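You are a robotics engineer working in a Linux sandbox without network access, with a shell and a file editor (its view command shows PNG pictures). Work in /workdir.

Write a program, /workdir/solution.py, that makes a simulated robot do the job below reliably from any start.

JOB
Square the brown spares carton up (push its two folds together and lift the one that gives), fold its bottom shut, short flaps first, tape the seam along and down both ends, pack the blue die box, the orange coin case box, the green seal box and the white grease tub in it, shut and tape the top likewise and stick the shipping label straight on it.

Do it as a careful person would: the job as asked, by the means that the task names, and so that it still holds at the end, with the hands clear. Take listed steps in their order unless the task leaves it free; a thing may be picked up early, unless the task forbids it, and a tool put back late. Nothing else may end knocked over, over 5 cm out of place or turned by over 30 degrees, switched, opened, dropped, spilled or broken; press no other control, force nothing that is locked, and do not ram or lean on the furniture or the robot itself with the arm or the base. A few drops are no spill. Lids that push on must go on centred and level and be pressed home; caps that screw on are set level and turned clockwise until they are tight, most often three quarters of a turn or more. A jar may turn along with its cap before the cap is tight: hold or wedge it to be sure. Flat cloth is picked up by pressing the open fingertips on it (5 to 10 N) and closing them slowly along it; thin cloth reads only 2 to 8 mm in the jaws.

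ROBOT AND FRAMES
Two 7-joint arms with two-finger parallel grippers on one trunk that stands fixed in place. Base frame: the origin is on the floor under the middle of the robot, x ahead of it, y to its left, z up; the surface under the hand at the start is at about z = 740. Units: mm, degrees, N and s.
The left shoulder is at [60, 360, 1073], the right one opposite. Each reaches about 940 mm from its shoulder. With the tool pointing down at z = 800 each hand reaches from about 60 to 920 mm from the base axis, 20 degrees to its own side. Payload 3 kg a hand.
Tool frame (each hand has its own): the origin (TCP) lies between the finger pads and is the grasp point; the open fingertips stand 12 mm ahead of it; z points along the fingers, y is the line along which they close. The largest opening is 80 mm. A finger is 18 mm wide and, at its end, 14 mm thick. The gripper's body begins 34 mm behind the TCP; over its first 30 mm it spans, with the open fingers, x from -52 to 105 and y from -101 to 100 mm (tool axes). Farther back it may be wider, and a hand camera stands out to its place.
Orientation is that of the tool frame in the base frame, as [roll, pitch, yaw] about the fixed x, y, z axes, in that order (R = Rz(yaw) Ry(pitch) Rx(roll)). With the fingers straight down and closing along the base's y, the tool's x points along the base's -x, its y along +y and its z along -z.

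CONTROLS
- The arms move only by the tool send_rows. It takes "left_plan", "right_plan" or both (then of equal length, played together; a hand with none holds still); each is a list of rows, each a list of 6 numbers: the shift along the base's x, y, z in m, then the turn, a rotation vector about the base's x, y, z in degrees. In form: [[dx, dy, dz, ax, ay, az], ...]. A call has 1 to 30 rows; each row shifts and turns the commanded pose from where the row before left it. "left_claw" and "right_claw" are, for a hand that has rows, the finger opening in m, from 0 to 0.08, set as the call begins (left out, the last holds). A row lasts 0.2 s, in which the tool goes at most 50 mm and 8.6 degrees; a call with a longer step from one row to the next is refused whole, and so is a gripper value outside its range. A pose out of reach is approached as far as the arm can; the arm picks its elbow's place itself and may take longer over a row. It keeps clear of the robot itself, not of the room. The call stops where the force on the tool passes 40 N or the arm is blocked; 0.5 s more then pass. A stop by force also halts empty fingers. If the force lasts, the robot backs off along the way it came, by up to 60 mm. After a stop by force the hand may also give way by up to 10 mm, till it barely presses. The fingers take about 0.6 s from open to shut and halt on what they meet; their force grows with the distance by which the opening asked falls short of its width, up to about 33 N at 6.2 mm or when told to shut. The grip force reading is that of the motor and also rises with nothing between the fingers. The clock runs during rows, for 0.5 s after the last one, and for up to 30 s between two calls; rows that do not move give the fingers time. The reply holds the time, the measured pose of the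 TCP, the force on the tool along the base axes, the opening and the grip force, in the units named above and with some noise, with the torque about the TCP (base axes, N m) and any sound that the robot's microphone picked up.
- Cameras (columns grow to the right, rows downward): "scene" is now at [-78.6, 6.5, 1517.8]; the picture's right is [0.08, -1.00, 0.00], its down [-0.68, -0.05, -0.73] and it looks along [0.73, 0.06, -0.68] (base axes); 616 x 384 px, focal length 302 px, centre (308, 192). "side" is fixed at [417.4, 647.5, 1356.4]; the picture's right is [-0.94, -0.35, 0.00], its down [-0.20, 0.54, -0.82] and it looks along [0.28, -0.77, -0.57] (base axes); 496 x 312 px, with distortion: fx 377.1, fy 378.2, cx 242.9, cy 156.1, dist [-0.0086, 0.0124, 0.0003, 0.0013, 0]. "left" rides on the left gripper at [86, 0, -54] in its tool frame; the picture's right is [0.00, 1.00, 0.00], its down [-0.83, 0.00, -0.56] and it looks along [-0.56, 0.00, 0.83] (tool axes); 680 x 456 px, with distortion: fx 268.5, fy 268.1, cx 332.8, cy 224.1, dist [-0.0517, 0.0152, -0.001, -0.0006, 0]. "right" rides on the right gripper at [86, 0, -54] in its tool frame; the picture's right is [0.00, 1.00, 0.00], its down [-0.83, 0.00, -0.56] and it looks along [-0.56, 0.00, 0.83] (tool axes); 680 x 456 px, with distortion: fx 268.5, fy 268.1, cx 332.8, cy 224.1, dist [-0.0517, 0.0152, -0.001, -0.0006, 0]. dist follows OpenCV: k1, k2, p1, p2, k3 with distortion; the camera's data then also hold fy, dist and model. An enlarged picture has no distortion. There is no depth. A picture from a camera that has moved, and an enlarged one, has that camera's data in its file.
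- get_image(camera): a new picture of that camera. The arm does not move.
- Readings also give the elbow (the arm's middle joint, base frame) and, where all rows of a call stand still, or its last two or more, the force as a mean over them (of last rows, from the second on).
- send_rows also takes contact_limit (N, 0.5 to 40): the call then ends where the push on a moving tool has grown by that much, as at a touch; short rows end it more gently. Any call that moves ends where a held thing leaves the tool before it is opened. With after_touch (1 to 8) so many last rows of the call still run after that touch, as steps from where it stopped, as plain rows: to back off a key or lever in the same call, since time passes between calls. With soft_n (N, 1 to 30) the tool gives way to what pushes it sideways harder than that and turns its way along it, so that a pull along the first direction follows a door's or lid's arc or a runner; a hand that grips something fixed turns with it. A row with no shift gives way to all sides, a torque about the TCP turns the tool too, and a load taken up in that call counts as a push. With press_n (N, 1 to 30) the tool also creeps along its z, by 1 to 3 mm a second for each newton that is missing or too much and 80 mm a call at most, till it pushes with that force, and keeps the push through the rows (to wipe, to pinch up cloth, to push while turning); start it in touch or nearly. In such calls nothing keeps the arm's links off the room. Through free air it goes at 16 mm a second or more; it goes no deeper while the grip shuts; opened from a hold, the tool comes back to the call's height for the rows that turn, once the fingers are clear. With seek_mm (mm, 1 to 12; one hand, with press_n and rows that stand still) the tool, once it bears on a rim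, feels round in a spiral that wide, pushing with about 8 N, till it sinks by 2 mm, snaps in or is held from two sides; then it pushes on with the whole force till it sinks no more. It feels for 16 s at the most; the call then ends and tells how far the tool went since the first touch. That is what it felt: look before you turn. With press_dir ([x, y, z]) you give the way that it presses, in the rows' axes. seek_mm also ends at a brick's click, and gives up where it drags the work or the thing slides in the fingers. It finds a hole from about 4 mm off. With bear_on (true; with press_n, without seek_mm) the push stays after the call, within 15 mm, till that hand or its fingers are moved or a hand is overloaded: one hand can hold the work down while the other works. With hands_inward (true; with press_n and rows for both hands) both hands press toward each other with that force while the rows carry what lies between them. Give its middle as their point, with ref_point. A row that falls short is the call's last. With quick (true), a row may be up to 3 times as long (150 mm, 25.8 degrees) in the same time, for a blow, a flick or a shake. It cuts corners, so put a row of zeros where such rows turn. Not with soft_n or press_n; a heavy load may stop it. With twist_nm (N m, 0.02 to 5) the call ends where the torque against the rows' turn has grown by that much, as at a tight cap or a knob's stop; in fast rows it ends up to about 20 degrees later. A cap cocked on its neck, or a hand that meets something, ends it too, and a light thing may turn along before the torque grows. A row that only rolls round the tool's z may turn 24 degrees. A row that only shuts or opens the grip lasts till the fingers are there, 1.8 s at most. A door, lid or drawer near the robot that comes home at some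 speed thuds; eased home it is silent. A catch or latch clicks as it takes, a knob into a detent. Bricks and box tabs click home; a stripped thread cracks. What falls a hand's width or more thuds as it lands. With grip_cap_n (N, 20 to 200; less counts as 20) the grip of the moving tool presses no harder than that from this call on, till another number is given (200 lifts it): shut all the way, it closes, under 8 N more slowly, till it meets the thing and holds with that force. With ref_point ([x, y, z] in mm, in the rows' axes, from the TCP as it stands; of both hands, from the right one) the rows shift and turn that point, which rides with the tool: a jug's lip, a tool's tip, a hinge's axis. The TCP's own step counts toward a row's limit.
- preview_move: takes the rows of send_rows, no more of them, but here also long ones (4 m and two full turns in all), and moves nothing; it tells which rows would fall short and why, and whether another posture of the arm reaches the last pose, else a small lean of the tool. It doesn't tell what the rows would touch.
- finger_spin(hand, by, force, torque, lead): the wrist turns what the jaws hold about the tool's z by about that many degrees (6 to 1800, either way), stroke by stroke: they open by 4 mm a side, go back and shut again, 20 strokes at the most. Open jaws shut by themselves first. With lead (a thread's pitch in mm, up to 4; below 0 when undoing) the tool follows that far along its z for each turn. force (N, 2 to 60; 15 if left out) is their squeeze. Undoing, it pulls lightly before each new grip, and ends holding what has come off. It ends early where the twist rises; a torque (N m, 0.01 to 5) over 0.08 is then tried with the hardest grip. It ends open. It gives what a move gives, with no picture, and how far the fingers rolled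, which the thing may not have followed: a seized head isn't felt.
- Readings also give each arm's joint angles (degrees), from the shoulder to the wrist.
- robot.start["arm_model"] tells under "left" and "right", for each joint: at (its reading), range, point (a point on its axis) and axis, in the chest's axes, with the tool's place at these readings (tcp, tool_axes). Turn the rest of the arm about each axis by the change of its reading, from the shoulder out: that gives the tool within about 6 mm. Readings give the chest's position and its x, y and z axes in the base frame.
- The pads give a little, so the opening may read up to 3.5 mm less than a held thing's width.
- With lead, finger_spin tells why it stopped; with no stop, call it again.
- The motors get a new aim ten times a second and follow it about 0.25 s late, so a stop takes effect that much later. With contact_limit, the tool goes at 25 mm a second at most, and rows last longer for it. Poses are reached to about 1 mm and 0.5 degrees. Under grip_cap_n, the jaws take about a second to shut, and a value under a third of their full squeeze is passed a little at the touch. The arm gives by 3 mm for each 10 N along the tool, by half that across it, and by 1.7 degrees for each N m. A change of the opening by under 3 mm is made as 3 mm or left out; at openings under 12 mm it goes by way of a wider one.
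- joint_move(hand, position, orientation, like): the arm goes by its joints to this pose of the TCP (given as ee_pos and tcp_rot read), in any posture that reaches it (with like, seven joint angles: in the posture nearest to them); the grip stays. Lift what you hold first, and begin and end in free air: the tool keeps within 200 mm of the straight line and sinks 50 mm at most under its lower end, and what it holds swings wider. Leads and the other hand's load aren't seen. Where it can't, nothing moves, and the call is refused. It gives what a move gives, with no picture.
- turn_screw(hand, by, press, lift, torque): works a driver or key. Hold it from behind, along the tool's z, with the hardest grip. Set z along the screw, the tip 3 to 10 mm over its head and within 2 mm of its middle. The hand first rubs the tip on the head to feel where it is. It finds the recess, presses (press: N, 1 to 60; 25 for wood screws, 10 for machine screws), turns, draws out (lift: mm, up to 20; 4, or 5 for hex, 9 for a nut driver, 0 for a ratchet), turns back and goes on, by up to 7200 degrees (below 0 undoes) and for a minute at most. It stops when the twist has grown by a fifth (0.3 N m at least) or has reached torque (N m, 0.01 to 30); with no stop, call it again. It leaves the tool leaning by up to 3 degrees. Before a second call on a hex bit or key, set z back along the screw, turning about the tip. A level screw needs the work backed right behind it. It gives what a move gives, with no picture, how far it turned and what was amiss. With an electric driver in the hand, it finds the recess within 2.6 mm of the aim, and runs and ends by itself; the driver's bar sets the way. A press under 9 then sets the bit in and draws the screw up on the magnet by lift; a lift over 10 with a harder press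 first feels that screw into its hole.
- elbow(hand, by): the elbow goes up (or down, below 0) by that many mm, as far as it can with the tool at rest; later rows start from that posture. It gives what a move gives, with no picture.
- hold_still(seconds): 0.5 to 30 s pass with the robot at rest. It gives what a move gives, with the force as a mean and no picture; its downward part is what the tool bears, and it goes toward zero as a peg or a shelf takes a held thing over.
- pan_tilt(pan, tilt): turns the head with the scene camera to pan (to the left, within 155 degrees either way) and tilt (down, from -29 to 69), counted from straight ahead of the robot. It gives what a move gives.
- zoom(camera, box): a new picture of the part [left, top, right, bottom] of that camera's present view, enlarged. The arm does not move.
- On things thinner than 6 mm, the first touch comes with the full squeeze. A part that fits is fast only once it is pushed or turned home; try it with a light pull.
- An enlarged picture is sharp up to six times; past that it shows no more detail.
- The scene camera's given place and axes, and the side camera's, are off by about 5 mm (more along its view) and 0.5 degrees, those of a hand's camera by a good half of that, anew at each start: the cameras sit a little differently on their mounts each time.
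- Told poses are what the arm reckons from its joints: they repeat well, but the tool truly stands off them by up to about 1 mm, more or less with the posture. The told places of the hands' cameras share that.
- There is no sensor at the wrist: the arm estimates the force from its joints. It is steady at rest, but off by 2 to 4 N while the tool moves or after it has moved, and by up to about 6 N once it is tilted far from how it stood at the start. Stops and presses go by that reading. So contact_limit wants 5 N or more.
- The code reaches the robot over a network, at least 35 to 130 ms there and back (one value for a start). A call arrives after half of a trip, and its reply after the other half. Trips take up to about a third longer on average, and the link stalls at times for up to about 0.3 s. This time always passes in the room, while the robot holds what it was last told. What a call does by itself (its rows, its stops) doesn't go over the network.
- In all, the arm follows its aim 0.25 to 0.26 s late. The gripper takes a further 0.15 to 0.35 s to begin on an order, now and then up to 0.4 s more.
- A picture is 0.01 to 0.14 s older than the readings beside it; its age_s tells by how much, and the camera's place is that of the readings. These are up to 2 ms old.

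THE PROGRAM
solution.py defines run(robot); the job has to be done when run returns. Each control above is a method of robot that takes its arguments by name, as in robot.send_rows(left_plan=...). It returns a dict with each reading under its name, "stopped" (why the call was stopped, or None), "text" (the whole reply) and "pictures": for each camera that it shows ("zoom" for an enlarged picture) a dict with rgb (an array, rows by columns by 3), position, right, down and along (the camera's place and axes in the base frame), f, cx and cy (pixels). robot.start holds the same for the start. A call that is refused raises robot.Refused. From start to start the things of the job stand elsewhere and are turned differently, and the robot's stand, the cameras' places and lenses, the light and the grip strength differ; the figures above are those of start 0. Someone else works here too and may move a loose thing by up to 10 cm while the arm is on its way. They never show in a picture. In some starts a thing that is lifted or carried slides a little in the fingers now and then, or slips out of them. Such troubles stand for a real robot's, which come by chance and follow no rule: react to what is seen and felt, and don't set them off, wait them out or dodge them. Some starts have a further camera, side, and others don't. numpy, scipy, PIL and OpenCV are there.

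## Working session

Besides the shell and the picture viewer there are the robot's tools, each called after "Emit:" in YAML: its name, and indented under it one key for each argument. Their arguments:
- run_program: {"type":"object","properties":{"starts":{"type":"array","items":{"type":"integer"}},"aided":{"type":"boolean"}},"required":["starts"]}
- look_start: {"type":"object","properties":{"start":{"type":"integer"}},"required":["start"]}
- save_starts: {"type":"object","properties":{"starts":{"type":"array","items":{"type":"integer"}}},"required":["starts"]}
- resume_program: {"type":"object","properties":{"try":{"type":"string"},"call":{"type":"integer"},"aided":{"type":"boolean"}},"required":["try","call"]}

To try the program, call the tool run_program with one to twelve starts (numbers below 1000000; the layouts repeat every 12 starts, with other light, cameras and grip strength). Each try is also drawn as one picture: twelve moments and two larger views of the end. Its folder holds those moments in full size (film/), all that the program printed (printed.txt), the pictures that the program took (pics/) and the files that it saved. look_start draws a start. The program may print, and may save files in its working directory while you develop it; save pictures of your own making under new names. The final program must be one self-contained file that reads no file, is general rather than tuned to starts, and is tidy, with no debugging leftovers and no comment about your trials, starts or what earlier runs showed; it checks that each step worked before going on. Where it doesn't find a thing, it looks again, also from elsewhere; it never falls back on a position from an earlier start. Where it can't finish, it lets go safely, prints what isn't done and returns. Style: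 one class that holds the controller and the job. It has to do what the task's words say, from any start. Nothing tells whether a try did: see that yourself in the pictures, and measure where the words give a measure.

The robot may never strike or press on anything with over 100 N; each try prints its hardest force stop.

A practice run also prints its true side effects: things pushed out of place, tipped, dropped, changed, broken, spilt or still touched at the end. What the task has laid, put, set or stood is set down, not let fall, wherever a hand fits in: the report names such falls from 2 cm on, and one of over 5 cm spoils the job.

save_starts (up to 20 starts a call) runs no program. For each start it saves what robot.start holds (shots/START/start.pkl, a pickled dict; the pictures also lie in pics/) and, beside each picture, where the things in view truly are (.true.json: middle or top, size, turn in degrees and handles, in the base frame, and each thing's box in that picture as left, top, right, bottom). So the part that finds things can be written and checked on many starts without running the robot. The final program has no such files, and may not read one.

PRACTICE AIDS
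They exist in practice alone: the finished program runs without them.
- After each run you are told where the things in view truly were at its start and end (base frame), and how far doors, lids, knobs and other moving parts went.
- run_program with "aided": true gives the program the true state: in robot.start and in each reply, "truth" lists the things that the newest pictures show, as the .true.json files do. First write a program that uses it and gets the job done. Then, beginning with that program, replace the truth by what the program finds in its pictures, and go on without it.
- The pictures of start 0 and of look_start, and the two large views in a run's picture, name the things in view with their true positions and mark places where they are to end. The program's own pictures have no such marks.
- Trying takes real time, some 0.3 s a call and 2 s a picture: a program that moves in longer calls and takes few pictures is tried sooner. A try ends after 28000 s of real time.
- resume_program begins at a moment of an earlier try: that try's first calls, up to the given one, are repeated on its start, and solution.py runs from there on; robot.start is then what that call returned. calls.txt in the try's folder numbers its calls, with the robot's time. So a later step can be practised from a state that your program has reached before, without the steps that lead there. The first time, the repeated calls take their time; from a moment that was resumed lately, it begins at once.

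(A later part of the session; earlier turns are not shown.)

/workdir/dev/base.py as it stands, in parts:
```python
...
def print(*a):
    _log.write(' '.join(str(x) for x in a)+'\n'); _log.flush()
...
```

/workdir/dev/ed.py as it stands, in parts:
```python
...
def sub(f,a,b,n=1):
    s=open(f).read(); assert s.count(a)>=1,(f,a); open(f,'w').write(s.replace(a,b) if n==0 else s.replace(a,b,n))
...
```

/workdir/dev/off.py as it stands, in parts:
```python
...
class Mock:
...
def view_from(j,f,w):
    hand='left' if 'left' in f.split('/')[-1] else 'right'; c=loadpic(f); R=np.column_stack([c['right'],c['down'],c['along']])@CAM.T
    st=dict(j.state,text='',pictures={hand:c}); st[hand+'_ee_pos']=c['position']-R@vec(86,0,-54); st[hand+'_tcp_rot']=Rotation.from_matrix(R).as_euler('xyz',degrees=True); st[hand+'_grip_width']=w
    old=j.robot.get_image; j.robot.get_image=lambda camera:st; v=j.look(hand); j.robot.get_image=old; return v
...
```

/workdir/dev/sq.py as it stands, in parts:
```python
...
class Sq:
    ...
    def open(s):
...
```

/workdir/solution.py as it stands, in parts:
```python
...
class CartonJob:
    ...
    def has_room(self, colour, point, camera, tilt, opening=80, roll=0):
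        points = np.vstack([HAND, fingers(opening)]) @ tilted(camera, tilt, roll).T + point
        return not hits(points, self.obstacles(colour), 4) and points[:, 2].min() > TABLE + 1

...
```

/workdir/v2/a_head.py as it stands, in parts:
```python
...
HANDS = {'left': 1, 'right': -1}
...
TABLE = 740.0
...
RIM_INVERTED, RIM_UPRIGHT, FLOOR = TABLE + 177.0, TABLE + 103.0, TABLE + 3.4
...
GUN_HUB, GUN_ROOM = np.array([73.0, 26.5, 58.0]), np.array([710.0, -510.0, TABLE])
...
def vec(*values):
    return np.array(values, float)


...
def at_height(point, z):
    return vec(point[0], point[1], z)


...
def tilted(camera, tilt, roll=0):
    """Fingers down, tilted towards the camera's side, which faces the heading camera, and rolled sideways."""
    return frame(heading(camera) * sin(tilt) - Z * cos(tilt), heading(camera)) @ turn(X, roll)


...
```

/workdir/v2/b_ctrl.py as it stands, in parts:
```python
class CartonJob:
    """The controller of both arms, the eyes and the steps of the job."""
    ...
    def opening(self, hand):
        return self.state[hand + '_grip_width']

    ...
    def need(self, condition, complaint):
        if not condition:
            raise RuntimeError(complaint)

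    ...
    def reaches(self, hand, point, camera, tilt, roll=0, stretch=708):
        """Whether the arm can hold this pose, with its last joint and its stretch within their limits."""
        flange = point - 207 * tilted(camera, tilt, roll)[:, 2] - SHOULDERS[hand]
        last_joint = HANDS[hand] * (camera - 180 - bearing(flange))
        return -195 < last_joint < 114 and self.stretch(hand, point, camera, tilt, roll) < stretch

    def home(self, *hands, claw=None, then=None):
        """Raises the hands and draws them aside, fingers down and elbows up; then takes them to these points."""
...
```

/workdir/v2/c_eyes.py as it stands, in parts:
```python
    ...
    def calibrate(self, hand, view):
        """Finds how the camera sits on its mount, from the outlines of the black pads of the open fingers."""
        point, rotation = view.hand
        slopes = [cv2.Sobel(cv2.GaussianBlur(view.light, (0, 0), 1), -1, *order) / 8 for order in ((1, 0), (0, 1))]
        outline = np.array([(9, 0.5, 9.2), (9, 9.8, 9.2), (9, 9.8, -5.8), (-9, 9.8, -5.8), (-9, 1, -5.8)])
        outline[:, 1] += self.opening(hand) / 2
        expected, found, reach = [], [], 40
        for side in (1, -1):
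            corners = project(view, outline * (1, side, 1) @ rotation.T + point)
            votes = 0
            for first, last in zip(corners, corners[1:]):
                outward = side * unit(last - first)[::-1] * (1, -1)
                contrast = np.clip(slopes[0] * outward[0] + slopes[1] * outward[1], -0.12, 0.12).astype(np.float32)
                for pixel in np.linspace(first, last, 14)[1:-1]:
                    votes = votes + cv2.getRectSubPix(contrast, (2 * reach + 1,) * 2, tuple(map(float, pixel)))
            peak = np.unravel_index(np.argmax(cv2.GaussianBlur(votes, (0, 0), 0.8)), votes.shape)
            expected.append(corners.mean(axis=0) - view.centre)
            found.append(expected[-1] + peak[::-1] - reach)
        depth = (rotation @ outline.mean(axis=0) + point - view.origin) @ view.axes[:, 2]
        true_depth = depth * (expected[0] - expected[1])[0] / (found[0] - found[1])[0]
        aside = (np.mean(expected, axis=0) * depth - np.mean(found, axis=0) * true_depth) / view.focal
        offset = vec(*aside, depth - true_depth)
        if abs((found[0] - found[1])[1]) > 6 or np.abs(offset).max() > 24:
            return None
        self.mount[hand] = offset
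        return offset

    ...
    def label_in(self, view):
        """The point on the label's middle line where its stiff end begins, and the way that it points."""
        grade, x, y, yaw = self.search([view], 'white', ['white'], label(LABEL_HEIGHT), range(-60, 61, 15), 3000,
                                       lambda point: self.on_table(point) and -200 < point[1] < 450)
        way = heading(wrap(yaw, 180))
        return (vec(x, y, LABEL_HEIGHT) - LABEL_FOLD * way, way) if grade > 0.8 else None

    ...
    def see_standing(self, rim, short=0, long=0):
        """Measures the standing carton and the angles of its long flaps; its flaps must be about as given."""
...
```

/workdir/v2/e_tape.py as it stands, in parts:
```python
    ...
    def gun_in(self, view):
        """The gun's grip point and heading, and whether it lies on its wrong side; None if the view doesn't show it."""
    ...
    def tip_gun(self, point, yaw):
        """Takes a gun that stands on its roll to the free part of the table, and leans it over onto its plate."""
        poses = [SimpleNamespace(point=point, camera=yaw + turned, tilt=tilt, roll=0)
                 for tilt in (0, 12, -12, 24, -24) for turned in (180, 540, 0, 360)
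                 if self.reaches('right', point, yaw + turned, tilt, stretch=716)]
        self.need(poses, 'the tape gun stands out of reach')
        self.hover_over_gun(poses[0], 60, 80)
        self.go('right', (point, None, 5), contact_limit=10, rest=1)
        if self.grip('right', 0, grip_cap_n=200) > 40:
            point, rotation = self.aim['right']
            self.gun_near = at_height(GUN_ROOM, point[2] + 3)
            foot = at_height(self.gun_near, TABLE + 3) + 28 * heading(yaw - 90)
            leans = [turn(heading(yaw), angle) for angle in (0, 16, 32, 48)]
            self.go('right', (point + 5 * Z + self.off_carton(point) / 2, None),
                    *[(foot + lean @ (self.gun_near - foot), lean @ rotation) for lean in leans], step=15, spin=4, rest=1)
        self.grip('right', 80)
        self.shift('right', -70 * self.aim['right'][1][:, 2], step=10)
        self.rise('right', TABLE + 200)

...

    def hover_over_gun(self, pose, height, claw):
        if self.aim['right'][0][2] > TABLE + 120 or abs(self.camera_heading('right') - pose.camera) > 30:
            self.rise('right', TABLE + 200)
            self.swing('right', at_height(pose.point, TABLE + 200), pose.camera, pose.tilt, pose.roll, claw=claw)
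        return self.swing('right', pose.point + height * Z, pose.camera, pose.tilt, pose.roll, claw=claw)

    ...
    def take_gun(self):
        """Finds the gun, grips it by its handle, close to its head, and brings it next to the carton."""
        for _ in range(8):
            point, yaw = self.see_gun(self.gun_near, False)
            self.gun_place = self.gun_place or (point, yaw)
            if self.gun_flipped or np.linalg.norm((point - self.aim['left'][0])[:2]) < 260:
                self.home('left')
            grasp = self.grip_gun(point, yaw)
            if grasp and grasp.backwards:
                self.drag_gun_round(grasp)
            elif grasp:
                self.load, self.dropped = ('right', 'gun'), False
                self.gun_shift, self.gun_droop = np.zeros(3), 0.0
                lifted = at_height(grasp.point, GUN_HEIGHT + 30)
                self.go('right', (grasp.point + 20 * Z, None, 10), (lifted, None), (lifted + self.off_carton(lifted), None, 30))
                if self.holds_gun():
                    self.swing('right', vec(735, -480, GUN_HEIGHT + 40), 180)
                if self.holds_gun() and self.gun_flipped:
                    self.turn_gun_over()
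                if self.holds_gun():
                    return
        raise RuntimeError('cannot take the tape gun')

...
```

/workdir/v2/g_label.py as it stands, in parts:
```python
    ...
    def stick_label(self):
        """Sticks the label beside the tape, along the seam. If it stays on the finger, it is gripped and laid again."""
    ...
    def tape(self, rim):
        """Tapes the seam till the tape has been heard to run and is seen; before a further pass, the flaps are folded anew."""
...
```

```bash
cd /workdir; cat > /tmp/e2.py <<'E'
exec(open('/workdir/dev/ed.py').read())
sub('c_eyes.py',"np.abs(offset).max() > 24:","(np.abs(offset) > (20, 20, 34)).any():")
sub('e_tape.py','''        poses = [SimpleNamespace(point=point, camera=yaw + turned, tilt=tilt, roll=0)
                 for tilt in (0, 12, -12, 24, -24) for turned in (180, 540, 0, 360)
                 if self.reaches('right', point, yaw + turned, tilt, stretch=716)]
        self.need(poses, 'the tape gun stands out of reach')
        self.hover_over_gun(poses[0], 60, 80)
''','''        poses = [SimpleNamespace(point=point, camera=yaw + turned, tilt=tilt, roll=roll)
                 for roll, tilt, turned in itertools.product((0, 12, -12, 20, -20), (0, 12, -12, 24, -24), (180, 540, 0, 360))
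                 if self.reaches('right', point, yaw + turned, tilt, roll, 716)]
        self.need(poses, 'the tape gun stands out of reach')
        pose = max(poses, key=lambda pose: self.has_room(None, point, pose.camera, pose.tilt, 80, pose.roll))
        self.make_room_at(point)
        self.hover_over_gun(pose, 60, 80)
''')
sub('e_tape.py','''            point, rotation = self.aim['right']
            self.gun_near = at_height(GUN_ROOM, point[2] + 3)''','''            rotation = tilted(pose.camera, pose.tilt)
            self.gun_near = at_height(GUN_ROOM, point[2] + 3)''')
sub('e_tape.py','''            if self.gun_flipped or np.linalg.norm((point - self.aim['left'][0])[:2]) < 260:
                self.home('left')
''','''            self.make_room_at(point, self.gun_flipped)
''')
sub('e_tape.py','''    def hover_over_gun(self''','''    def make_room_at(self, point, anyway=False):
        """Takes the left hand away if it is near point."""
        if anyway or np.linalg.norm((point - self.aim['left'][0])[:2]) < 260:
            self.home('left')

    def hover_over_gun(self''')
E
python3 /tmp/e2.py; sed -n 20,48p v2/e_tape.py; cat v2/d_carton.py | grep -n "seam_hold" ; ls runs/095_start114/pics/ | sed -n '/^4[4-9]/p' | tr '\n' ' '; ls dev; cat /tmp/mkx19.py 2>/dev/null | head -30; ls /tmp/*.py
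```

```text
    def tip_gun(self, point, yaw):
        """Takes a gun that stands on its roll to the free part of the table, and leans it over onto its plate."""
        poses = [SimpleNamespace(point=point, camera=yaw + turned, tilt=tilt, roll=roll)
                 for roll, tilt, turned in itertools.product((0, 12, -12, 20, -20), (0, 12, -12, 24, -24), (180, 540, 0, 360))
                 if self.reaches('right', point, yaw + turned, tilt, roll, 716)]
        self.need(poses, 'the tape gun stands out of reach')
        pose = max(poses, key=lambda pose: self.has_room(None, point, pose.camera, pose.tilt, 80, pose.roll))
        self.make_room_at(point)
        self.hover_over_gun(pose, 60, 80)
        self.go('right', (point, None, 5), contact_limit=10, rest=1)
        if self.grip('right', 0, grip_cap_n=200) > 40:
            rotation = tilted(pose.camera, pose.tilt)
            self.gun_near = at_height(GUN_ROOM, point[2] + 3)
            foot = at_height(self.gun_near, TABLE + 3) + 28 * heading(yaw - 90)
            leans = [turn(heading(yaw), angle) for angle in (0, 16, 32, 48)]
            self.go('right', (point + 5 * Z + self.off_carton(point) / 2, None),
                    *[(foot + lean @ (self.gun_near - foot), lean @ rotation) for lean in leans], step=15, spin=4, rest=1)
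        self.grip('right', 80)
        self.shift('right', -70 * self.aim['right'][1][:, 2], step=10)
        self.rise('right', TABLE + 200)

    def see_gun(self, near, from_here=True):
        """The point at which the gun is gripped and the way that it points, looked for around near."""
        for _ in range(4):
            above = vec(min(near[0] - 40, 720), min(near[1], WORK_Y - 230), TABLE + 185)
            offsets = (0, 0, 0), (-60, -110, 100), (-60, 110, 100), (0, -200, 100)
            spots = [None] * from_here + [above + vec(*offset) for offset in offsets]
            try:
234:        self.seam_hold = self.aim['left']
440_left.json 440_left.png 441_right.json 441_right.png 451_right.json 451_right.png 455_right.json 455_right.png 467_right.json 467_right.png 471_right.json 471_right.png 485_right.json 485_right.png 487_right.json 487_right.png 492_right.json 492_right.png 494_right.json 494_right.png base.py
base0.py
col.py
col2.py
droop.py
droop2.py
dry.py
e1.py
e2.py
e3.py
ed.py
ends.py
far.py
fing.py
flap.py
flip.py
gg.py
gun.py
guns.py
inc.py
k0.py
k1.py
k2.py
k3.py
k4.py
k5.py
k6.py
kin.py
lab.py
lay.py
lg
mc.py
mk
mkl.py
mont.py
off.py
pr
sm
sq.py
st.py
t1.py
t10.py
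t11.py
t12.py
t2.py
t3.py
t4.py
t5.py
t6.py
t7.py
t8.py
t9.py
tabs.py
top.py
turn.py
two.py
yaw.py
zm
zr
/tmp/a.py
/tmp/ca.py
/tmp/ca2.py
/tmp/ca3.py
/tmp/e.py
/tmp/e1.py
/tmp/e2.py
/tmp/final_088.py
/tmp/final_094.py
/tmp/final_095.py
/tmp/g114.py
/tmp/g114b.py
/tmp/g114c.py
/tmp/gg.py
/tmp/h2.py
/tmp/h3.py
/tmp/hh.py
/tmp/l73.py
/tmp/oe.py
/tmp/p.py
/tmp/pk.py
/tmp/t.py
/tmp/t1.py
/tmp/tp.py
```

```bash
cd /workdir; cat v2/d_carton.py
```

```text
    # ------------------------------------------------------------------ squaring

    def drag_flat(self):
        """Slides the flat carton under two fingertips to where both hands can work on it."""
        target = self.work_place - 10 * Y

        def over(share, turned, height):
            yaw = self.yaw + (-90 - self.yaw) * turned
            point = self.mid + (target - self.mid) * share + 100 * heading(yaw) + height * Z
            return point, turn(Z, yaw + 90) @ DOWN

        self.go('right', over(0, 0, 70), (*over(0, 0, 30), 20), (*over(0, 0, 20), 4), claw=80, rest=1)
        self.go('right', over(0.7, 0.3, 20), over(1, 1, 20), step=12, spin=3, rest=1)
        self.shift('right', 200 * Z)
        self.mid, self.yaw = target, -90

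    def open_flat(self):
        """Pushes the folds together, lifts the right one and leans the tube over so that it stays square."""
        mid, u, v = self.mid, self.along, self.across
        hinge = mid + u * LENGTH / 2 + BOARD * Z
        upright = turn(v, 14) @ turn(Z, self.yaw + 90) @ DOWN

        def lifter(angle, push=0.0, sink=0.0):
            fold = hinge + WIDTH * (u * cos(angle) + Z * sin(angle))
            fold = fold - push * unit(fold - hinge + LENGTH * u) + Z * (np.interp(angle, [90, 130], [2, 5]) - sink)
            return fold - upright @ vec(0, -40, 12), upright

        def stop(angle, push):
            lean = np.interp(angle, [15, 60], [2.5, 27])
            rotation = turn(v, -lean) @ turn(Z, self.yaw) @ DOWN
            give = max(0.0, 75 * (cos(77) / sin(77) - cos(angle) / sin(angle)))
            point = mid - u * (LENGTH / 2 - push + give) - rotation @ vec(-9, 0, 9)
            return at_height(point, TABLE + 0.8 + 12 * cos(lean) + 8 * sin(lean)), rotation

        clear = {'left': stop(2, -10), 'right': lifter(2, -10)}
        if not self.move({hand: [(p + 120 * Z, r), (p + 40 * Z, r), (p + 16 * Z, r, 12), (p, r, 2.5)]
                          for hand, (p, r) in clear.items()}, claws={'left': 0, 'right': 80}):
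            return
        self.move({'left': [stop(2, 8)], 'right': [lifter(2, 8)]}, step=2, rest=1)
        angles = (8, 15, 25, 45, 60, 70, 80, 90, 100)
        pushes = np.interp(angles, [8, 15, 25, 45, 80], [8, 7, 5, 3, 2])
        self.move({'left': [stop(a, push) for a, push in zip(angles, pushes)],
                   'right': [lifter(a, push, np.interp(a, [45, 90], [0, 6])) for a, push in zip(angles, pushes)]},
                  step=6, spin=3)
        point = self.aim['left'][0]
        self.go('left', (point - 30 * u + 5 * Z, None, 10), (point - 190 * u + 170 * Z - 60 * v, None))
        self.go('right', *[(*lifter(a, 0, np.interp(a, [100, 130], [6, 4])), 12 if a < 127 else 3)
                           for a in (110, 118, 126, 133)], rest=18)
        self.go('right', *[(*lifter(a), 14) for a in range(125, 70, -10)], (lifter(75)[0] + 30 * u + 60 * Z, None))

    # ------------------------------------------------------------------ turning the carton

    def carry_between_hands(self, poses, outward, apart=25):
        """Shuts both hands on the carton at the first poses, follows the others, sets it down and lets go."""
        def near(hand, gap, height=0):
            point, rotation = poses[hand][0]
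            return point + gap * outward[hand][0] + height * Z, rotation

        self.move({hand: [near(hand, apart + 25, 170), near(hand, apart + 5, 20), (*near(hand, apart), 15)]
                   for hand in HANDS}, claws=dict.fromkeys(HANDS, 44))
        self.move({hand: [near(hand, 0)] for hand in HANDS}, step=4, rest=1)
        self.move({hand: poses[hand][1:] for hand in HANDS}, step=15, spin=6, rest=1)
        paths = {}
        for hand in HANDS:
            point, out = self.aim[hand][0], outward[hand][1]
            paths[hand] = [(point + 12 * out, None, 4), (point + 55 * out + 30 * Z, None, 25),
                           (point + 80 * out + 220 * Z, None)]
        self.move(paths)

    def stand_up(self):
        """Turns the lying tube by a quarter so that the flaps that faced the robot are on top."""
        u, v = self.along, self.across
        half_height, half_depth = WIDTH / 2 + BOARD, HEIGHT / 2 + FLAP
        centre = self.mid + half_height * Z
        target = self.work_place + 10 * X
        poses, outward = {}, {}
        for hand, side in HANDS.items():
            out = -side * u
            rotation = frame(-out * cos(15) + v * sin(15), -v)
            point = self.mid + 110 * Z + out * (LENGTH / 2 + BOARD - 5) - rotation @ vec(8, 0, 12)
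            poses[hand], outward[hand] = [(point, rotation)], (out, out)
            for angle in (0, 10, 20, 30, 45, 60, 70, 80, 90):
                swing = turn(-u, angle)
                middle = at_height(centre + (target - centre) * angle / 90,
                                   TABLE + half_height * cos(angle) + half_depth * sin(angle) + 12)
                poses[hand].append((middle + swing @ (point - centre), swing @ rotation))
            poses[hand].append((poses[hand][-1][0] - 13 * Z, None, 3))
        self.carry_between_hands(poses, outward)
        self.mid = target

    def at_work_place(self):
        return np.linalg.norm(self.mid - self.work_place) < 25 and abs(self.yaw - WORK_YAW) < 8

    def way_to_work_place(self, point, rotation):
        """The poses of a hand that holds the standing carton in this pose and takes it to the work place."""
        path = []
        for share in np.linspace(0, 1, 7)[1:]:
            swing = turn(Z, (WORK_YAW - self.yaw) * share)
            path.append((self.mid + (self.work_place - self.mid) * share + swing @ (point - self.mid), swing @ rotation))
        return path

    def swing_round(self):
        """Pinches the near long flap and turns the carton on the table till its seam points at the robot."""
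        rotation = frame(-Z, self.along)
        pinch = at_height(self.mid - self.across * (WIDTH + BOARD) / 2, RIM_INVERTED + FLAP - 14)
        self.go('right', (pinch + 70 * Z, rotation), (pinch, None, 15), claw=50)
        self.grip('right', 0, grip_cap_n=200)
        self.go('right', *self.way_to_work_place(pinch, rotation), step=14, spin=6, rest=1)
        self.grip('right', 40)
        self.shift('right', 70 * Z)
        self.mid, self.yaw = self.work_place, WORK_YAW

    def slide_back(self, rim):
        """Slides the carton, with its flaps folded in, back to the work place between the fingertips of both hands."""
        poses, outward = {}, {}
        for hand, side in HANDS.items():
            out = side * self.across
            pose = at_height(self.mid + out * (WIDTH / 2 + 14), rim - 43), frame(-sin(40) * out - cos(40) * Z, out)
            poses[hand], outward[hand] = [pose, *self.way_to_work_place(*pose)], (out, side * heading(WORK_YAW + 90))
        self.carry_between_hands(poses, outward)
        self.mid, self.yaw = self.work_place, WORK_YAW

    def turn_over(self):
        """Lifts the carton by its long walls and turns it end over end onto its taped bottom."""
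        top, grip_height = RIM_INVERTED + BOARD, TABLE + 112
        centre = at_height(self.mid, (TABLE + top) / 2)
        target = at_height(self.work_place, centre[2])
        poses, outward = {}, {}
        for hand, side in HANDS.items():
            out = side * self.across
            touch = at_height(self.mid, grip_height) + out * (WIDTH / 2 + BOARD - 5)

            def held(angle, lift):
                dip = np.interp(angle, [0, 90, 180], [8, 0, -18])
                rotation = frame(-out * cos(dip) - Z * sin(dip), -Z)
                point = touch - rotation[:, 2] * 12 + out * 8 * abs(sin(dip))
                swing = turn(Z, (WORK_YAW - self.yaw) * angle / 180) @ turn(self.across, angle)
                rise = (LENGTH / 2 + BOARD) * sin(angle) + (centre[2] - TABLE) * (abs(cos(angle)) - 1) + lift
                return centre + (target - centre) * angle / 180 + rise * Z + swing @ (point - centre), swing @ rotation

            poses[hand] = [held(0, 0), *[held(angle, 14) for angle in range(0, 181, 15)], (*held(180, -1), 3)]
            outward[hand] = out, side * heading(WORK_YAW + 90)
        self.carry_between_hands(poses, outward)
        self.mid, self.yaw = at_height(target, TABLE), WORK_YAW

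    # ------------------------------------------------------------------ flaps

    def on_flap(self, hinge, inward, angle, radius, rotation, corners, gap):
        """The pose in which the nearest of the fingertip's corners (tool axes) touches a flap.

        The flap stands on hinge and leans inward by angle. The tip lies radius from the hinge and gap from the
        flap's inner face: outside the flap if gap is positive.
        """
        up = inward * sin(angle) + Z * cos(angle)
        normal = np.sign(gap) * (Z * sin(angle) - inward * cos(angle))
        corners = np.array(corners, float) @ rotation.T
        tip = corners.mean(axis=0)
        return hinge + up * radius + normal * (abs(gap) + tip @ normal - (corners @ normal).min()) - tip, rotation

    def fold_short_flaps(self, rim):
        """Bends both short flaps far in with one finger each, so that they spring back to level."""
        def press(hand, angle, back=0.0):
            side = HANDS[hand]
            inward = side * self.along
            tilt, lean = (np.interp(angle, [60, 140], [25, 14]), 0) if hand == 'left' else (np.interp(angle, [30, 110], [-8, 0]), 18)
            rotation = turn(self.along, lean) @ frame(inward * sin(tilt) - Z * cos(tilt), side * self.across)
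            hinge = at_height(self.mid - inward * LENGTH / 2, rim - BOARD) + self.across * lean
            finger = np.sign(rotation[:, 1] @ inward)
            corners = [(x, finger * y, 13) for x in (-8, 8) for y in (40, 54)]
            radius = np.interp(angle, [0, 90, 135], [52, 45, 34])
            return self.on_flap(hinge, inward, angle, radius, rotation, corners, BOARD + back)

        ready = {hand: press(hand, 0, 16) for hand in HANDS}
        self.move({hand: [(p + 70 * Z, r), (p, r, 20)] for hand, (p, r) in ready.items()},
                  claws=dict.fromkeys(HANDS, 80))
        self.move({hand: [press(hand, angle) for angle in span(0, 165, 11)] for hand in HANDS}, step=6, rest=22)
        self.move({hand: [*[(*press(hand, angle), 10) for angle in span(140, 70, 18)],
                          (press(hand, 70)[0] + 110 * Z, None)] for hand in HANDS})

    def on_long_flap(self, hand, rim, angle, tilt, gap, radius=48, ahead=0):
        inward = -HANDS[hand] * self.across
        rotation = frame(inward * sin(tilt) - Z * cos(tilt), -inward * cos(tilt) - Z * sin(tilt))
        hinge = at_height(self.mid - inward * WIDTH / 2 + ahead * self.along, rim)
        return self.on_flap(hinge, inward, angle, radius, rotation, [(-9, 0, 12), (9, 0, 12)], gap)

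    def spread_long_flaps(self):
        """Bends both long flaps outward till they stay out of the way of a hand in the carton."""
        def press(hand, angle, back=0.0):
            return self.on_long_flap(hand, RIM_UPRIGHT, angle, 20, -0.1 - back, 54)

        ready = {hand: press(hand, 0, 16) for hand in HANDS}
        self.move({hand: [(p + 70 * Z, r), (p, r, 15)] for hand, (p, r) in ready.items()},
                  claws=dict.fromkeys(HANDS, 60))
        self.move({hand: [press(hand, angle) for angle in span(0, -130, 11)] for hand in HANDS}, step=7, rest=15)
        self.move({hand: [*[(*press(hand, angle), 12) for angle in span(-115, -60, 18)],
                          (press(hand, -60)[0] + 110 * Z, None)] for hand in HANDS})

    def fold_long_flaps(self, rim):
        """Brings both long flaps down onto the short ones and leaves the left hand holding them; False if they jam."""
        def press(hand, angle, back=0.0):
            tilt = np.interp(angle, [-80, -10], [70, 25])
            return self.on_long_flap(hand, rim, angle, tilt, BOARD + back, ahead=50 if hand == 'right' else 20)

        paths, start = {}, min(*self.flaps, 0)
        for hand, side in HANDS.items():
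            point, rotation = press(hand, start, 22)
            aside = point + side * self.across * (50 if start < -20 else 0)
            paths[hand] = [(aside + 90 * Z, rotation), (aside, None, 25), (point, None, 12)]
        self.move(paths, claws=dict.fromkeys(HANDS, 60))
        self.move({hand: [press(hand, angle) for angle in span(start, 0, 10)] for hand in HANDS}, step=6)
        if not self.move({hand: [press(hand, angle) for angle in (10, 20, 30, 40)] for hand in HANDS}, step=4, contact_limit=18):
            self.move({hand: [press(hand, 0, 12)] for hand in HANDS}, step=6)
            return False
        self.move({hand: [press(hand, angle) for angle in span(50, 92, 11)] for hand in HANDS}, step=6, rest=10)
        self.go('left', *[(*press('left', angle), 10) for angle in (75, 60, 45, 30)],
                (press('left', 30)[0] + 60 * Z + 30 * self.across, None))
        self.hold_seam(rim)
        return True

    def hold_seam(self, rim):
        """Folds the left flap again with one finger of the left hand, whose other finger takes over the right flap."""
        rotation = frame(sin(20) * self.along - cos(20) * Z, -self.along)
        hinge = at_height(self.mid + self.across * WIDTH / 2 - 90 * self.along, rim)

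        def press(angle, back=0.0):
            corners = [(x, y, 12) for x in (-9, 9) for y in (25, 39)]
            point, _ = self.on_flap(hinge, -self.across, angle, WIDTH / 2 - 32, rotation, corners, BOARD + back)
            return point - Z * np.interp(angle, [45, 90], [0, 6.5]), rotation

        self.go('left', (press(20, 10)[0] + 70 * Z + 50 * self.across, rotation), (press(20, 10)[0] + 50 * Z, None),
                (*press(20, 10), 12), claw=50)
        self.need(self.go('left', *[press(angle) for angle in span(20, 90, 10)], step=4, rest=1), 'the long flaps do not go down')
        self.go('right', (self.aim['right'][0] + 12 * Z, None, 6), (self.aim['right'][0] + 90 * Z - 90 * self.across, None))
        self.seam_hold = self.aim['left']
```

```bash
cd /workdir; cat > /tmp/s114.py <<'E'
exec(open('/workdir/dev/off.py').read())
import os,base64
j=CartonJob(Mock(0)); R='/workdir/runs/095_start114/pics/'; fs=sorted(os.listdir(R))
for h in HANDS:
    f=[f for f in fs if f.endswith(h+'.png')][1]; print(f,j.calibrate(h,view_from(j,R+f,80)))
j.edge=550.
for f in [f for f in fs if f.endswith('left.png')][1:3]:
    r=j.label_in(view_from(j,R+f,80)); print(f,r); j.label=r or j.label
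for f in [f for f in fs if f.endswith('right.png')][8:22]:
    r=j.gun_in(view_from(j,R+f,80)); print(f,r)
    if r and j.last>0.8 and j.gun_place is None: j.gun_place=r[:2]
j.mid,j.yaw=vec(648,-110,TABLE),-14.
vs=[view_from(j,R+'440_left.png',80),view_from(j,R+'441_right.png',80)]
j.watch=lambda h:vs; j.see_standing(RIM_UPRIGHT,90,-60); del j.watch
print(j.mid,j.yaw,j.flaps,j.last,j.gun_place)
j.gun_near=vec(800,-330,1000)
st=base64.b64encode(pickle.dumps({k:v for k,v in vars(j).items() if k not in('robot','state','overview','aim')})).decode()
open('/workdir/v2/x20.py','w').write(f'''
def run(robot):
    j=Dev(robot); vars(j).update(pickle.loads(base64.b64decode("{st}"))); j.seam_hold=j.aim['left']
    say(j.pose('right')[0],j.opening('right'),j.pose('left')[0])
    try:
        j.tape(RIM_UPRIGHT); j.loud=False; j.stick_label(); j.home(*HANDS)
    except Exception: say(traceback.format_exc()[-700:])
    j.pic()
''')
E
python3 /tmp/s114.py; v2/mk x20.py; python3 dev/dry.py | tail -5
```

```text
002_left.png [ 0.7 -0.9  0. ]
003_right.png [-3.1 -1.1 -1.4]
002_left.png (array([826. ,  90.2, 815. ]), array([ 1., -0.,  0.]))
006_left.png (array([826.4,  90.2, 815. ]), array([1., 0., 0.]))
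132_right.png None
148_right.png (array([ 718.2, -625.4,  769. ]), np.float64(11.138953915142395), False)
157_right.png (array([ 718.3, -624.8,  769. ]), np.float64(11.057868567709647), False)
168_right.png (array([ 718.4, -625.5,  769. ]), np.float64(10.935200620532015), False)
177_right.png (array([ 718.7, -625.5,  769. ]), np.float64(10.825020258709031), False)
189_right.png (array([ 717.3, -628.7,  769. ]), np.float64(10.080057217351708), False)
193_right.png (array([ 714.5, -630.5,  769. ]), np.float64(9.994149113708744), False)
203_right.png None
229_right.png None
236_right.png (array([ 721.7, -629. ,  769. ]), np.float64(10.086198510448071), False)
241_right.png (array([ 720.6, -625.8,  769. ]), np.float64(12.177909354057249), False)
244_right.png (array([ 719.9, -620.5,  769. ]), np.float64(12.654224412081959), False)
246_right.png None
258_right.png (array([ 721.3, -626.1,  769. ]), np.float64(12.216281821161232), False)
[ 645.4 -108.5  740. ] -13.26726674446698 [np.float64(-72.038033563934), np.float64(-76.86133603321143)] 0.8317994 (array([ 718.2, -625.4,  769. ]), np.float64(11.138953915142395))
turn the carton upright 61
pack the goods 125
fold the top shut 137
tape the top 177
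stick the label on 196
<string>:359: UserWarning: Gimbal lock detected. Setting third angle to zero since it is not possible to uniquely determine all angles.
```

Emit:
resume_program:
  try: "095_start114"
  call: 430

```text
start 114: the program ran to its end; ended at 1280 s after 167 calls; force stops 1, the hardest at 40 N; side effects: none; picture: runs/097_start114/film.png
truly, at the start (base frame, mm): brown spares carton middle [740.0, -195.0, 742.0], turned -90.0 degrees; blue die box middle [631.0, 43.0, 760.0], turned 98.0 degrees; brown spares carton inside top [695.0, -195.0, 818.0], turned -90.0 degrees; orange coin case box middle [756.0, 55.0, 757.0], turned -59.0 degrees; green seal box middle [618.0, 190.0, 752.0], turned 16.0 degrees; white grease tub middle [783.0, -30.0, 759.0], turned 105.0 degrees; shipping label middle [845.0, 90.0, 815.0], turned -90.0 degrees; brown spares carton back bottom flap middle [651.0, -345.0, 751.0], turned to 0.0 degrees (shut 90.0, open 0.0); brown spares carton right bottom flap middle [655.0, -380.0, 744.0], turned to -0.0 degrees (shut 90.0, open 0.0); brown spares carton front bottom flap middle [651.0, -195.0, 742.0], turned to 0.0 degrees (shut 90.0, open 0.0); brown spares carton left bottom flap middle [655.0, -160.0, 748.0], turned to 0.0 degrees (shut 90.0, open 0.0); brown spares carton back wall middle [740.0, -345.0, 751.0], turned to 178.0 degrees (shut 90.0, open 0.0); brown spares carton left wall middle [740.0, -160.0, 748.0], turned to 2.0 degrees (shut 90.0, open 0.0); brown spares carton back top flap middle [829.0, -345.0, 751.0], turned to 0.0 degrees (shut 90.0, open 0.0); brown spares carton front top flap middle [829.0, -195.0, 742.0], turned to 0.0 degrees (shut 90.0, open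 0.0); brown spares carton left top flap middle [825.0, -160.0, 748.0], turned to 0.0 degrees (shut 90.0, open 0.0)
truly, at the end (base frame, mm): brown spares carton middle [632.0, -188.0, 792.0], turned 168.0 degrees; blue die box middle [637.0, -158.0, 763.0], turned 169.0 degrees; brown spares carton inside top [648.0, -113.0, 748.0], turned 168.0 degrees; orange coin case box middle [649.0, -94.0, 761.0], turned -102.0 degrees; green seal box middle [651.0, -87.0, 801.0], turned 77.0 degrees; white grease tub middle [637.0, -155.0, 802.0], turned -87.0 degrees; shipping label middle [652.0, -77.0, 845.0], turned -101.0 degrees; red tape gun middle [759.0, -600.0, 769.0], turned 11.0 degrees; brown spares carton front top flap middle [640.0, -151.0, 843.0], turned to 90.2 degrees (shut 90.0, open 0.0); brown spares carton back top flap middle [650.0, -74.0, 843.0], turned to 90.2 degrees (shut 90.0, open 0.0); brown spares carton right top flap middle [573.0, -96.0, 839.0], turned to 89.9 degrees (shut 90.0, open 0.0); brown spares carton back wall middle [658.0, -37.0, 792.0], turned to 92.5 degrees (shut 90.0, open 0.0)
truly, parts that move: brown spares carton back bottom flap turns from 90 (shut) to 0 (open) degrees: 0 at the start, 0 to 90.3 on the way, 90 at the end; brown spares carton right bottom flap turns from 90 (shut) to 0 (open) degrees: -0 at the start, -0 to 156.1 on the way, 89.7 at the end; brown spares carton front bottom flap turns from 90 (shut) to 0 (open) degrees: 0 at the start, 0 to 90.3 on the way, 90 at the end; brown spares carton left bottom flap turns from 90 (shut) to 0 (open) degrees: 0 at the start, 0 to 152.5 on the way, 89.7 at the end; brown spares carton back wall turns from 90 (shut) to 0 (open) degrees: 178 at the start,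 46.4 to 178 on the way, 92.5 at the end; brown spares carton left wall turns from 90 (shut) to 0 (open) degrees: 2 at the start, 2 to 133.6 on the way, 87.5 at the end; brown spares carton back top flap turns from 90 (shut) to 0 (open) degrees: 0 at the start, -128.1 to 90.3 on the way, 90.2 at the end; brown spares carton front top flap turns from 90 (shut) to 0 (open) degrees: 0 at the start, -130.1 to 90.4 on the way, 90.2 at the end
The tape gun has slipped out of the hand.
```

```bash
cd /workdir; head -48 runs/097_start114/log.txt | cut -c1-150; grep -n "cover\|label\|!!" runs/097_start114/log.txt | cut -c1-200; rm -f /tmp/m.png; cat /tmp/tp.py
```

```text
[ 818.1 -216.6 1204.3] 80.2 [554.7 -88.2 865. ]
#1 917s swing r[ 721 -340  925] w80 
#3 919s swing r[ 660 -450 1024] w80 
#5 922s swing r[ 660 -230 1025] w80 
#7 925s swing r[ 720 -541 1024] w80 
#9 928s swing r[ 720 -340  925] w80 
#11 930s rise r[ 720 -340  940] w80 
#12 934s swing r[ 882 -251  939] w80 
#13 936s swing r[ 882 -251  888] w80 
#14 939s tip_gun r[ 882 -251  828] w80 
#15 941s tip_gun r[ 882 -250  828] w58 
   !! 17 ['right hand out of reach, approached as far as the arm can: row 17 (row 17: the arm is stretched; short by 5.0 mm and 3.0 degrees)']
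#17 949s tip_gun r[ 766 -467  825] w54 
#18 951s tip_gun r[ 766 -467  825] w80 
   !! 19 ['right hand out of reach, approached as far as the arm can: row 1 (row 1: the arm is stretched; short by 7.0 mm and 0.0 degrees)']
#19 952s tip_gun r[ 767 -466  827] w80 
#20 954s rise r[ 767 -466  940] w80 
#21 958s swing r[ 670 -510  926] w80 
  gun [ 829.8 -519.5] 88.2 g0.92
#23 960s rise r[ 670 -509  941] w80 
#24 963s swing r[ 830 -519  941] w80 
#25 965s swing r[ 830 -519  830] w80 
  gun [ 833.9 -527. ] 87.0 g0.81
#27 967s swing r[ 834 -522  815] w52 
#28 969s grip_gun r[ 834 -523  770] w52 
#29 972s grip_gun r[ 834 -523  770] w22 
#30 973s take_gun r[ 833 -532  800] F[ 0  0 -5] w22 
#31 976s swing r[ 734 -479  809] F[ 1 -3 -5] w22 
#32 981s lay_tape r[ 747 -466 1017] F[ 4 -1 -2] w22 
#33 982s lay_tape r[ 764 -330 1079] F[ 4 -2 -4] w22 
#34 984s roll r[ 822 -148 1095] F[ 4 -2 -4] w22 
  in hand -0.2 [0.  0.  0.2]
#36 985s lay_tape l[555 -89 865] F[0 1 6] w50 
   !! 37 ['stopped in row 8 (right hand): the force on the tool passed its limit at 40 N (the readings are from after the stop); the commanded pose is
#37 987s roll r[ 814 -147 1005] F[ 5 -2  3] w22 rip
#38 989s draw_back r[ 829 -151 1022] e[ 0.3 -1.1  2.6] w22 
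#39 991s draw_back r[ 828 -151 1122] e[-0.2 -0.9  2.5] F[ 5 -2 -5] w22 snap
#40 995s level_gun r[ 639 -449 1042] e[-0.7  0.7  2.5] F[ 1  0 -4] w22 
  in hand 15.0 [0. 0. 0.]
#42 998s lay_gun r[ 719 -627  826] e[ 0.8 -1.2  2.5] w22 
#43 1001s lower r[ 719 -626  773] w22 
#44 1003s release r[ 718 -626  773] w52 
#45 1004s lay_gun r[ 717 -625  824] w52 
#46 1006s swing r[ 677 -625  926] w80 
  gun [ 790.  -610.8] 11.2 g0.90
#48 1008s swing r[ 719 -610  925] w80 
  gun [ 790.5 -610.1] 11.6 g0.91
#50 1009s rise r[ 719 -610  940] w80 
12:   !! 17 ['right hand out of reach, approached as far as the arm can: row 17 (row 17: the arm is stretched; short by 5.0 mm and 3.0 degrees)']
15:   !! 19 ['right hand out of reach, approached as far as the arm can: row 1 (row 1: the arm is stretched; short by 7.0 mm and 0.0 degrees)']
34:   !! 37 ['stopped in row 8 (right hand): the force on the tool passed its limit at 40 N (the readings are from after the stop); the commanded pose is now the measured one']
86:   !! 89 ['stopped in row 6 (right hand): the held thing left the tool; the commanded pose is now the measured one']
145:  cover True [[100.0, 100.0, 100.0], [100.0, 100.0, 100.0]]
146:  label in hand [10.6 29.   0. ] -> [10.3 36.8 -0.5] g0.88
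147:  label on: u -0 v 32 angle -0.2 None
import sys,glob,json,os,numpy as np
from PIL import Image, ImageDraw
run=sys.argv[1]; ds=sorted(glob.glob(f'/workdir/runs/{run}_start*'),key=lambda d:int(d.split('start')[1]))
ds=ds[int(sys.argv[2]):int(sys.argv[3])]
W,H=300,220
im=Image.new('RGB',(W*5,H*len(ds)))
for r,d in enumerate(ds):
    fs=sorted(glob.glob(d+'/pics/*_right.json')); cs=[json.load(open(f)) for f in fs]
    far=[i for i,c in enumerate(cs) if c['along'][0]<-0.3 and c['position'][0]>780 and -260<c['position'][1]<-130 and c['position'][2]<1120 and i and cs[i-1]['along'][0]>0.6]
    sel=[]
    for lo,hi in ((1030,1120),(930,1030)):
        k=[i for i in far if lo<cs[i]['position'][2]<=hi]
        sel+=[k[-1]-1,k[-1]] if k else [None,None]
    sel.append(len(fs)-1)
    for c,i in enumerate(sel):
        if i is None: continue
        a=Image.open(fs[i][:-5]+'.png').crop((90,40,620,430)).resize((W,H)); ImageDraw.Draw(a).text((3,3),d.split('_')[1]+' '+os.path.basename(fs[i])[:3],fill=(255,255,0)); im.paste(a,(W*c,H*r))
if os.path.exists('/tmp/m.png'): os.remove('/tmp/m.png')
im.save('/tmp/m.png')
```

View /workdir/runs/097_start114/film.png

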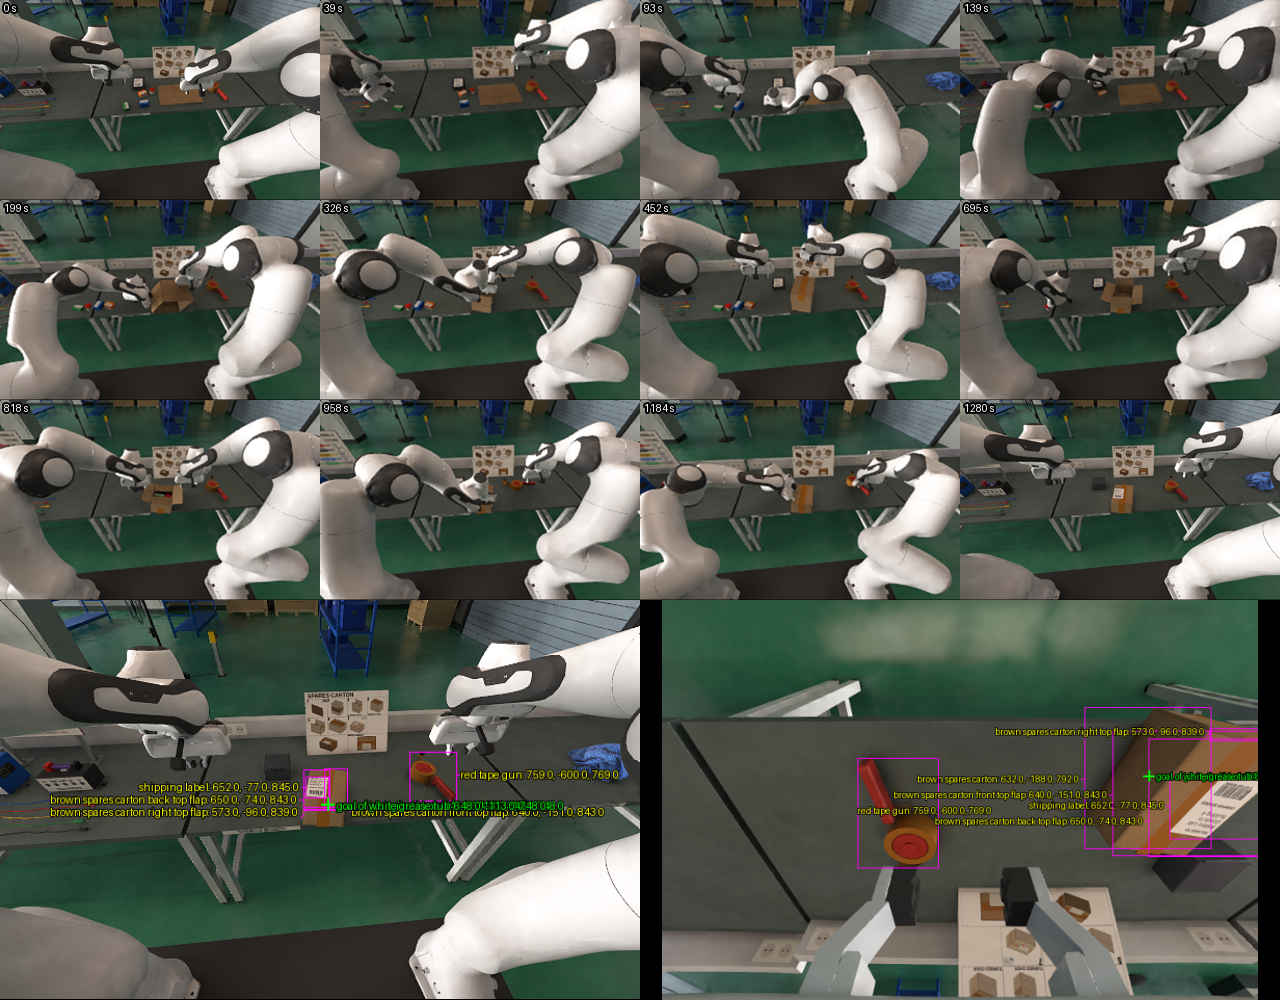

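```bash
cd /workdir; ls runs/097_start114/pics | grep png | tr '\n' ' '; sed -n 49,100p runs/097_start114/log.txt | cut -c1-120; cat /tmp/hh.py | head -30
```

```text
486_right.png 488_right.png 490_right.png 492_right.png 494_right.png 507_right.png 511_right.png 520_right.png 526_right.png 532_right.png 534_right.png 539_right.png 546_right.png 552_right.png 554_left.png 555_right.png 566_right.png 570_right.png 581_right.png 585_right.png 594_right.png 618_right.png 625_right.png 629_left.png 630_right.png 633_right.png 635_right.png 639_left.png 645_right.png 651_right.png 657_scene.png #51 1010s swing r[ 790 -610  940] w80 
#52 1012s swing r[ 790 -610  830] w80 
  gun [ 786.3 -612.4] 11.3 g0.92
#54 1014s swing r[ 788 -612  814] w52 
#55 1016s grip_gun r[ 788 -612  769] w52 
#56 1018s grip_gun r[ 788 -612  770] w22 
#57 1020s take_gun r[ 787 -612  799] F[ 1 -1 -5] w22 
#58 1022s swing r[ 734 -480  809] F[ 1 -2 -6] w22 
#59 1024s level_gun r[ 639 -450 1040] w22 
  in hand 0.3 [0.  0.  1.5]
#61 1026s lay_gun r[ 718 -626  826] F[ 1 -1 -4] w22 
#62 1030s lower r[ 718 -626  770] w22 
#63 1032s release r[ 718 -626  770] w52 
#64 1034s lay_gun r[ 718 -626  825] w52 
#65 1035s swing r[ 678 -626  925] w80 
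  gun [ 719.5 -624.9] 11.0 g0.92
#67 1040s home l[626  76 928] w80 r[ 626 -293  928] w80 
  carton [ 644. -111.] -12.9 [38.4 84.8 -2.8] grade 0.87
#70 1045s fold_long_fl l[688  -5 902] w60 r[ 668 -233  902] w60 
#71 1046s fold_long_fl l[683 -26 903] w60 r[ 673 -212  903] w60 
#72 1049s fold_long_fl l[675 -62 896] w60 r[ 681 -176  896] w60 
#73 1054s fold_long_fl l[671 -84 862] F[1 2 5] w60 r[ 686 -154  862] e[ 0.5 -1.   2. ] F[ 1 -2  5] w60 
#74 1057s fold_long_fl l[683 -25 960] w60 
#75 1061s hold_seam l[562 -44 902] w50 
#76 1066s hold_seam l[552 -90 859] e[-0.   0.3  4.8] F[-1  4  9] w50 
#77 1068s hold_seam r[ 666 -240  951] w60 
#78 1072s swing r[ 680 -625  925] w80 
  gun [ 718.9 -625. ] 11.1 g0.91
#80 1073s rise r[ 680 -625  940] w80 
#81 1074s swing r[ 719 -625  940] w80 
#82 1076s swing r[ 719 -625  829] w80 
  gun [ 714.6 -626.6] 11.3 g0.92
#84 1078s swing r[ 717 -626  814] w52 
#85 1080s grip_gun r[ 718 -626  769] w52 
#86 1082s grip_gun r[ 717 -626  769] F[-2  0  5] w22 
#87 1084s take_gun r[ 717 -626  799] F[ 1  0 -6] w22 
#88 1086s swing r[ 736 -480  809] F[ 0  0 -5] w22 
   !! 89 ['stopped in row 6 (right hand): the held thing left the tool; the commanded pose is now the measured one']
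#89 1088s lay_tape r[ 738 -468  906] w0 
#90 1090s holds_gun r[ 738 -468  906] w79 
#91 1092s draw_back r[ 742 -483  920] w79 
#92 1093s draw_back r[ 742 -483 1020] w79 
#93 1095s swing r[ 698 -468  925] w79 
  gun [ 760.1 -497.7] 0.8 g0.89
#95 1097s rise r[ 698 -468  939] w79 
#96 1098s swing r[ 760 -498  939] w79 
#97 1100s swing r[ 760 -498  828] w79 
  gun [ 756.8 -498.1] 1.1 g0.92
#99 1101s swing r[ 758 -498  814] w52 
#100 1104s grip_gun r[ 759 -498  768] w52 
#101 1106s grip_gun r[ 758 -498  768] w22 
#102 1107s take_gun r[ 756 -516  798] F[ 0 -1 -4] w22 
exec(open('/workdir/dev/off.py').read())
j=CartonJob(Mock(0))
import os
out=[]
for d in sorted(glob.glob('/workdir/runs/0[89][1-8]_*')):
    fs=sorted(glob.glob(d+'/pics/*_right.json'))
    sel=[]
    for f in fs:
        c=json.load(open(f))
        if abs(c['along'][2]+0.56)<0.03 and c['along'][1]>0.7 and c['position'][2]>1150 and c['position'][0]>700: sel.append(f[:-5]+'.png')
    if not sel: continue
    j.mount['right']=np.zeros(3); j.table_tone['right']=vec(0,-.14,4.45)
    f0=sorted(glob.glob(d+'/pics/003_right.png'))
    if f0: j.calibrate('right',view_from(j,f0[0],80))
    for f in sel:
        prev=[g for g in fs if g<f[:-4]][-1]; view_from(j,prev[:-5]+'.png',80)
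        v=view_from(j,f,21); j.look=lambda h:v; j.gun_shift=np.zeros(3); ok=j.handle_in_hand(); del j.look
        out.append((f,ok,j.gun_droop,j.gun_shift[2],dict(rgb=v.rgb[:,233:433].astype(np.uint8),tone=j.table_tone['right'].copy(),mount=j.mount['right'].copy())))
pickle.dump(out,open('/tmp/hh2.pkl','wb')); print(len(out))
```

```bash
cd /workdir/runs/097_start114; rm -f /tmp/m.png; python3 - <<'E'
from PIL import Image, ImageDraw
names=['511_right','520_right','526_right','546_right','594_right','507_right']
W,H=600,402
m=Image.new('RGB',(W*3,H*2))
for i,n in enumerate(names):
    im=Image.open(f'pics/{n}.png').resize((W,H)); ImageDraw.Draw(im).text((5,5),n,fill=(255,255,0)); m.paste(im,(i%3*W,i//3*H))
m.save('/tmp/m.png')
E
```

```text
(no output)
```

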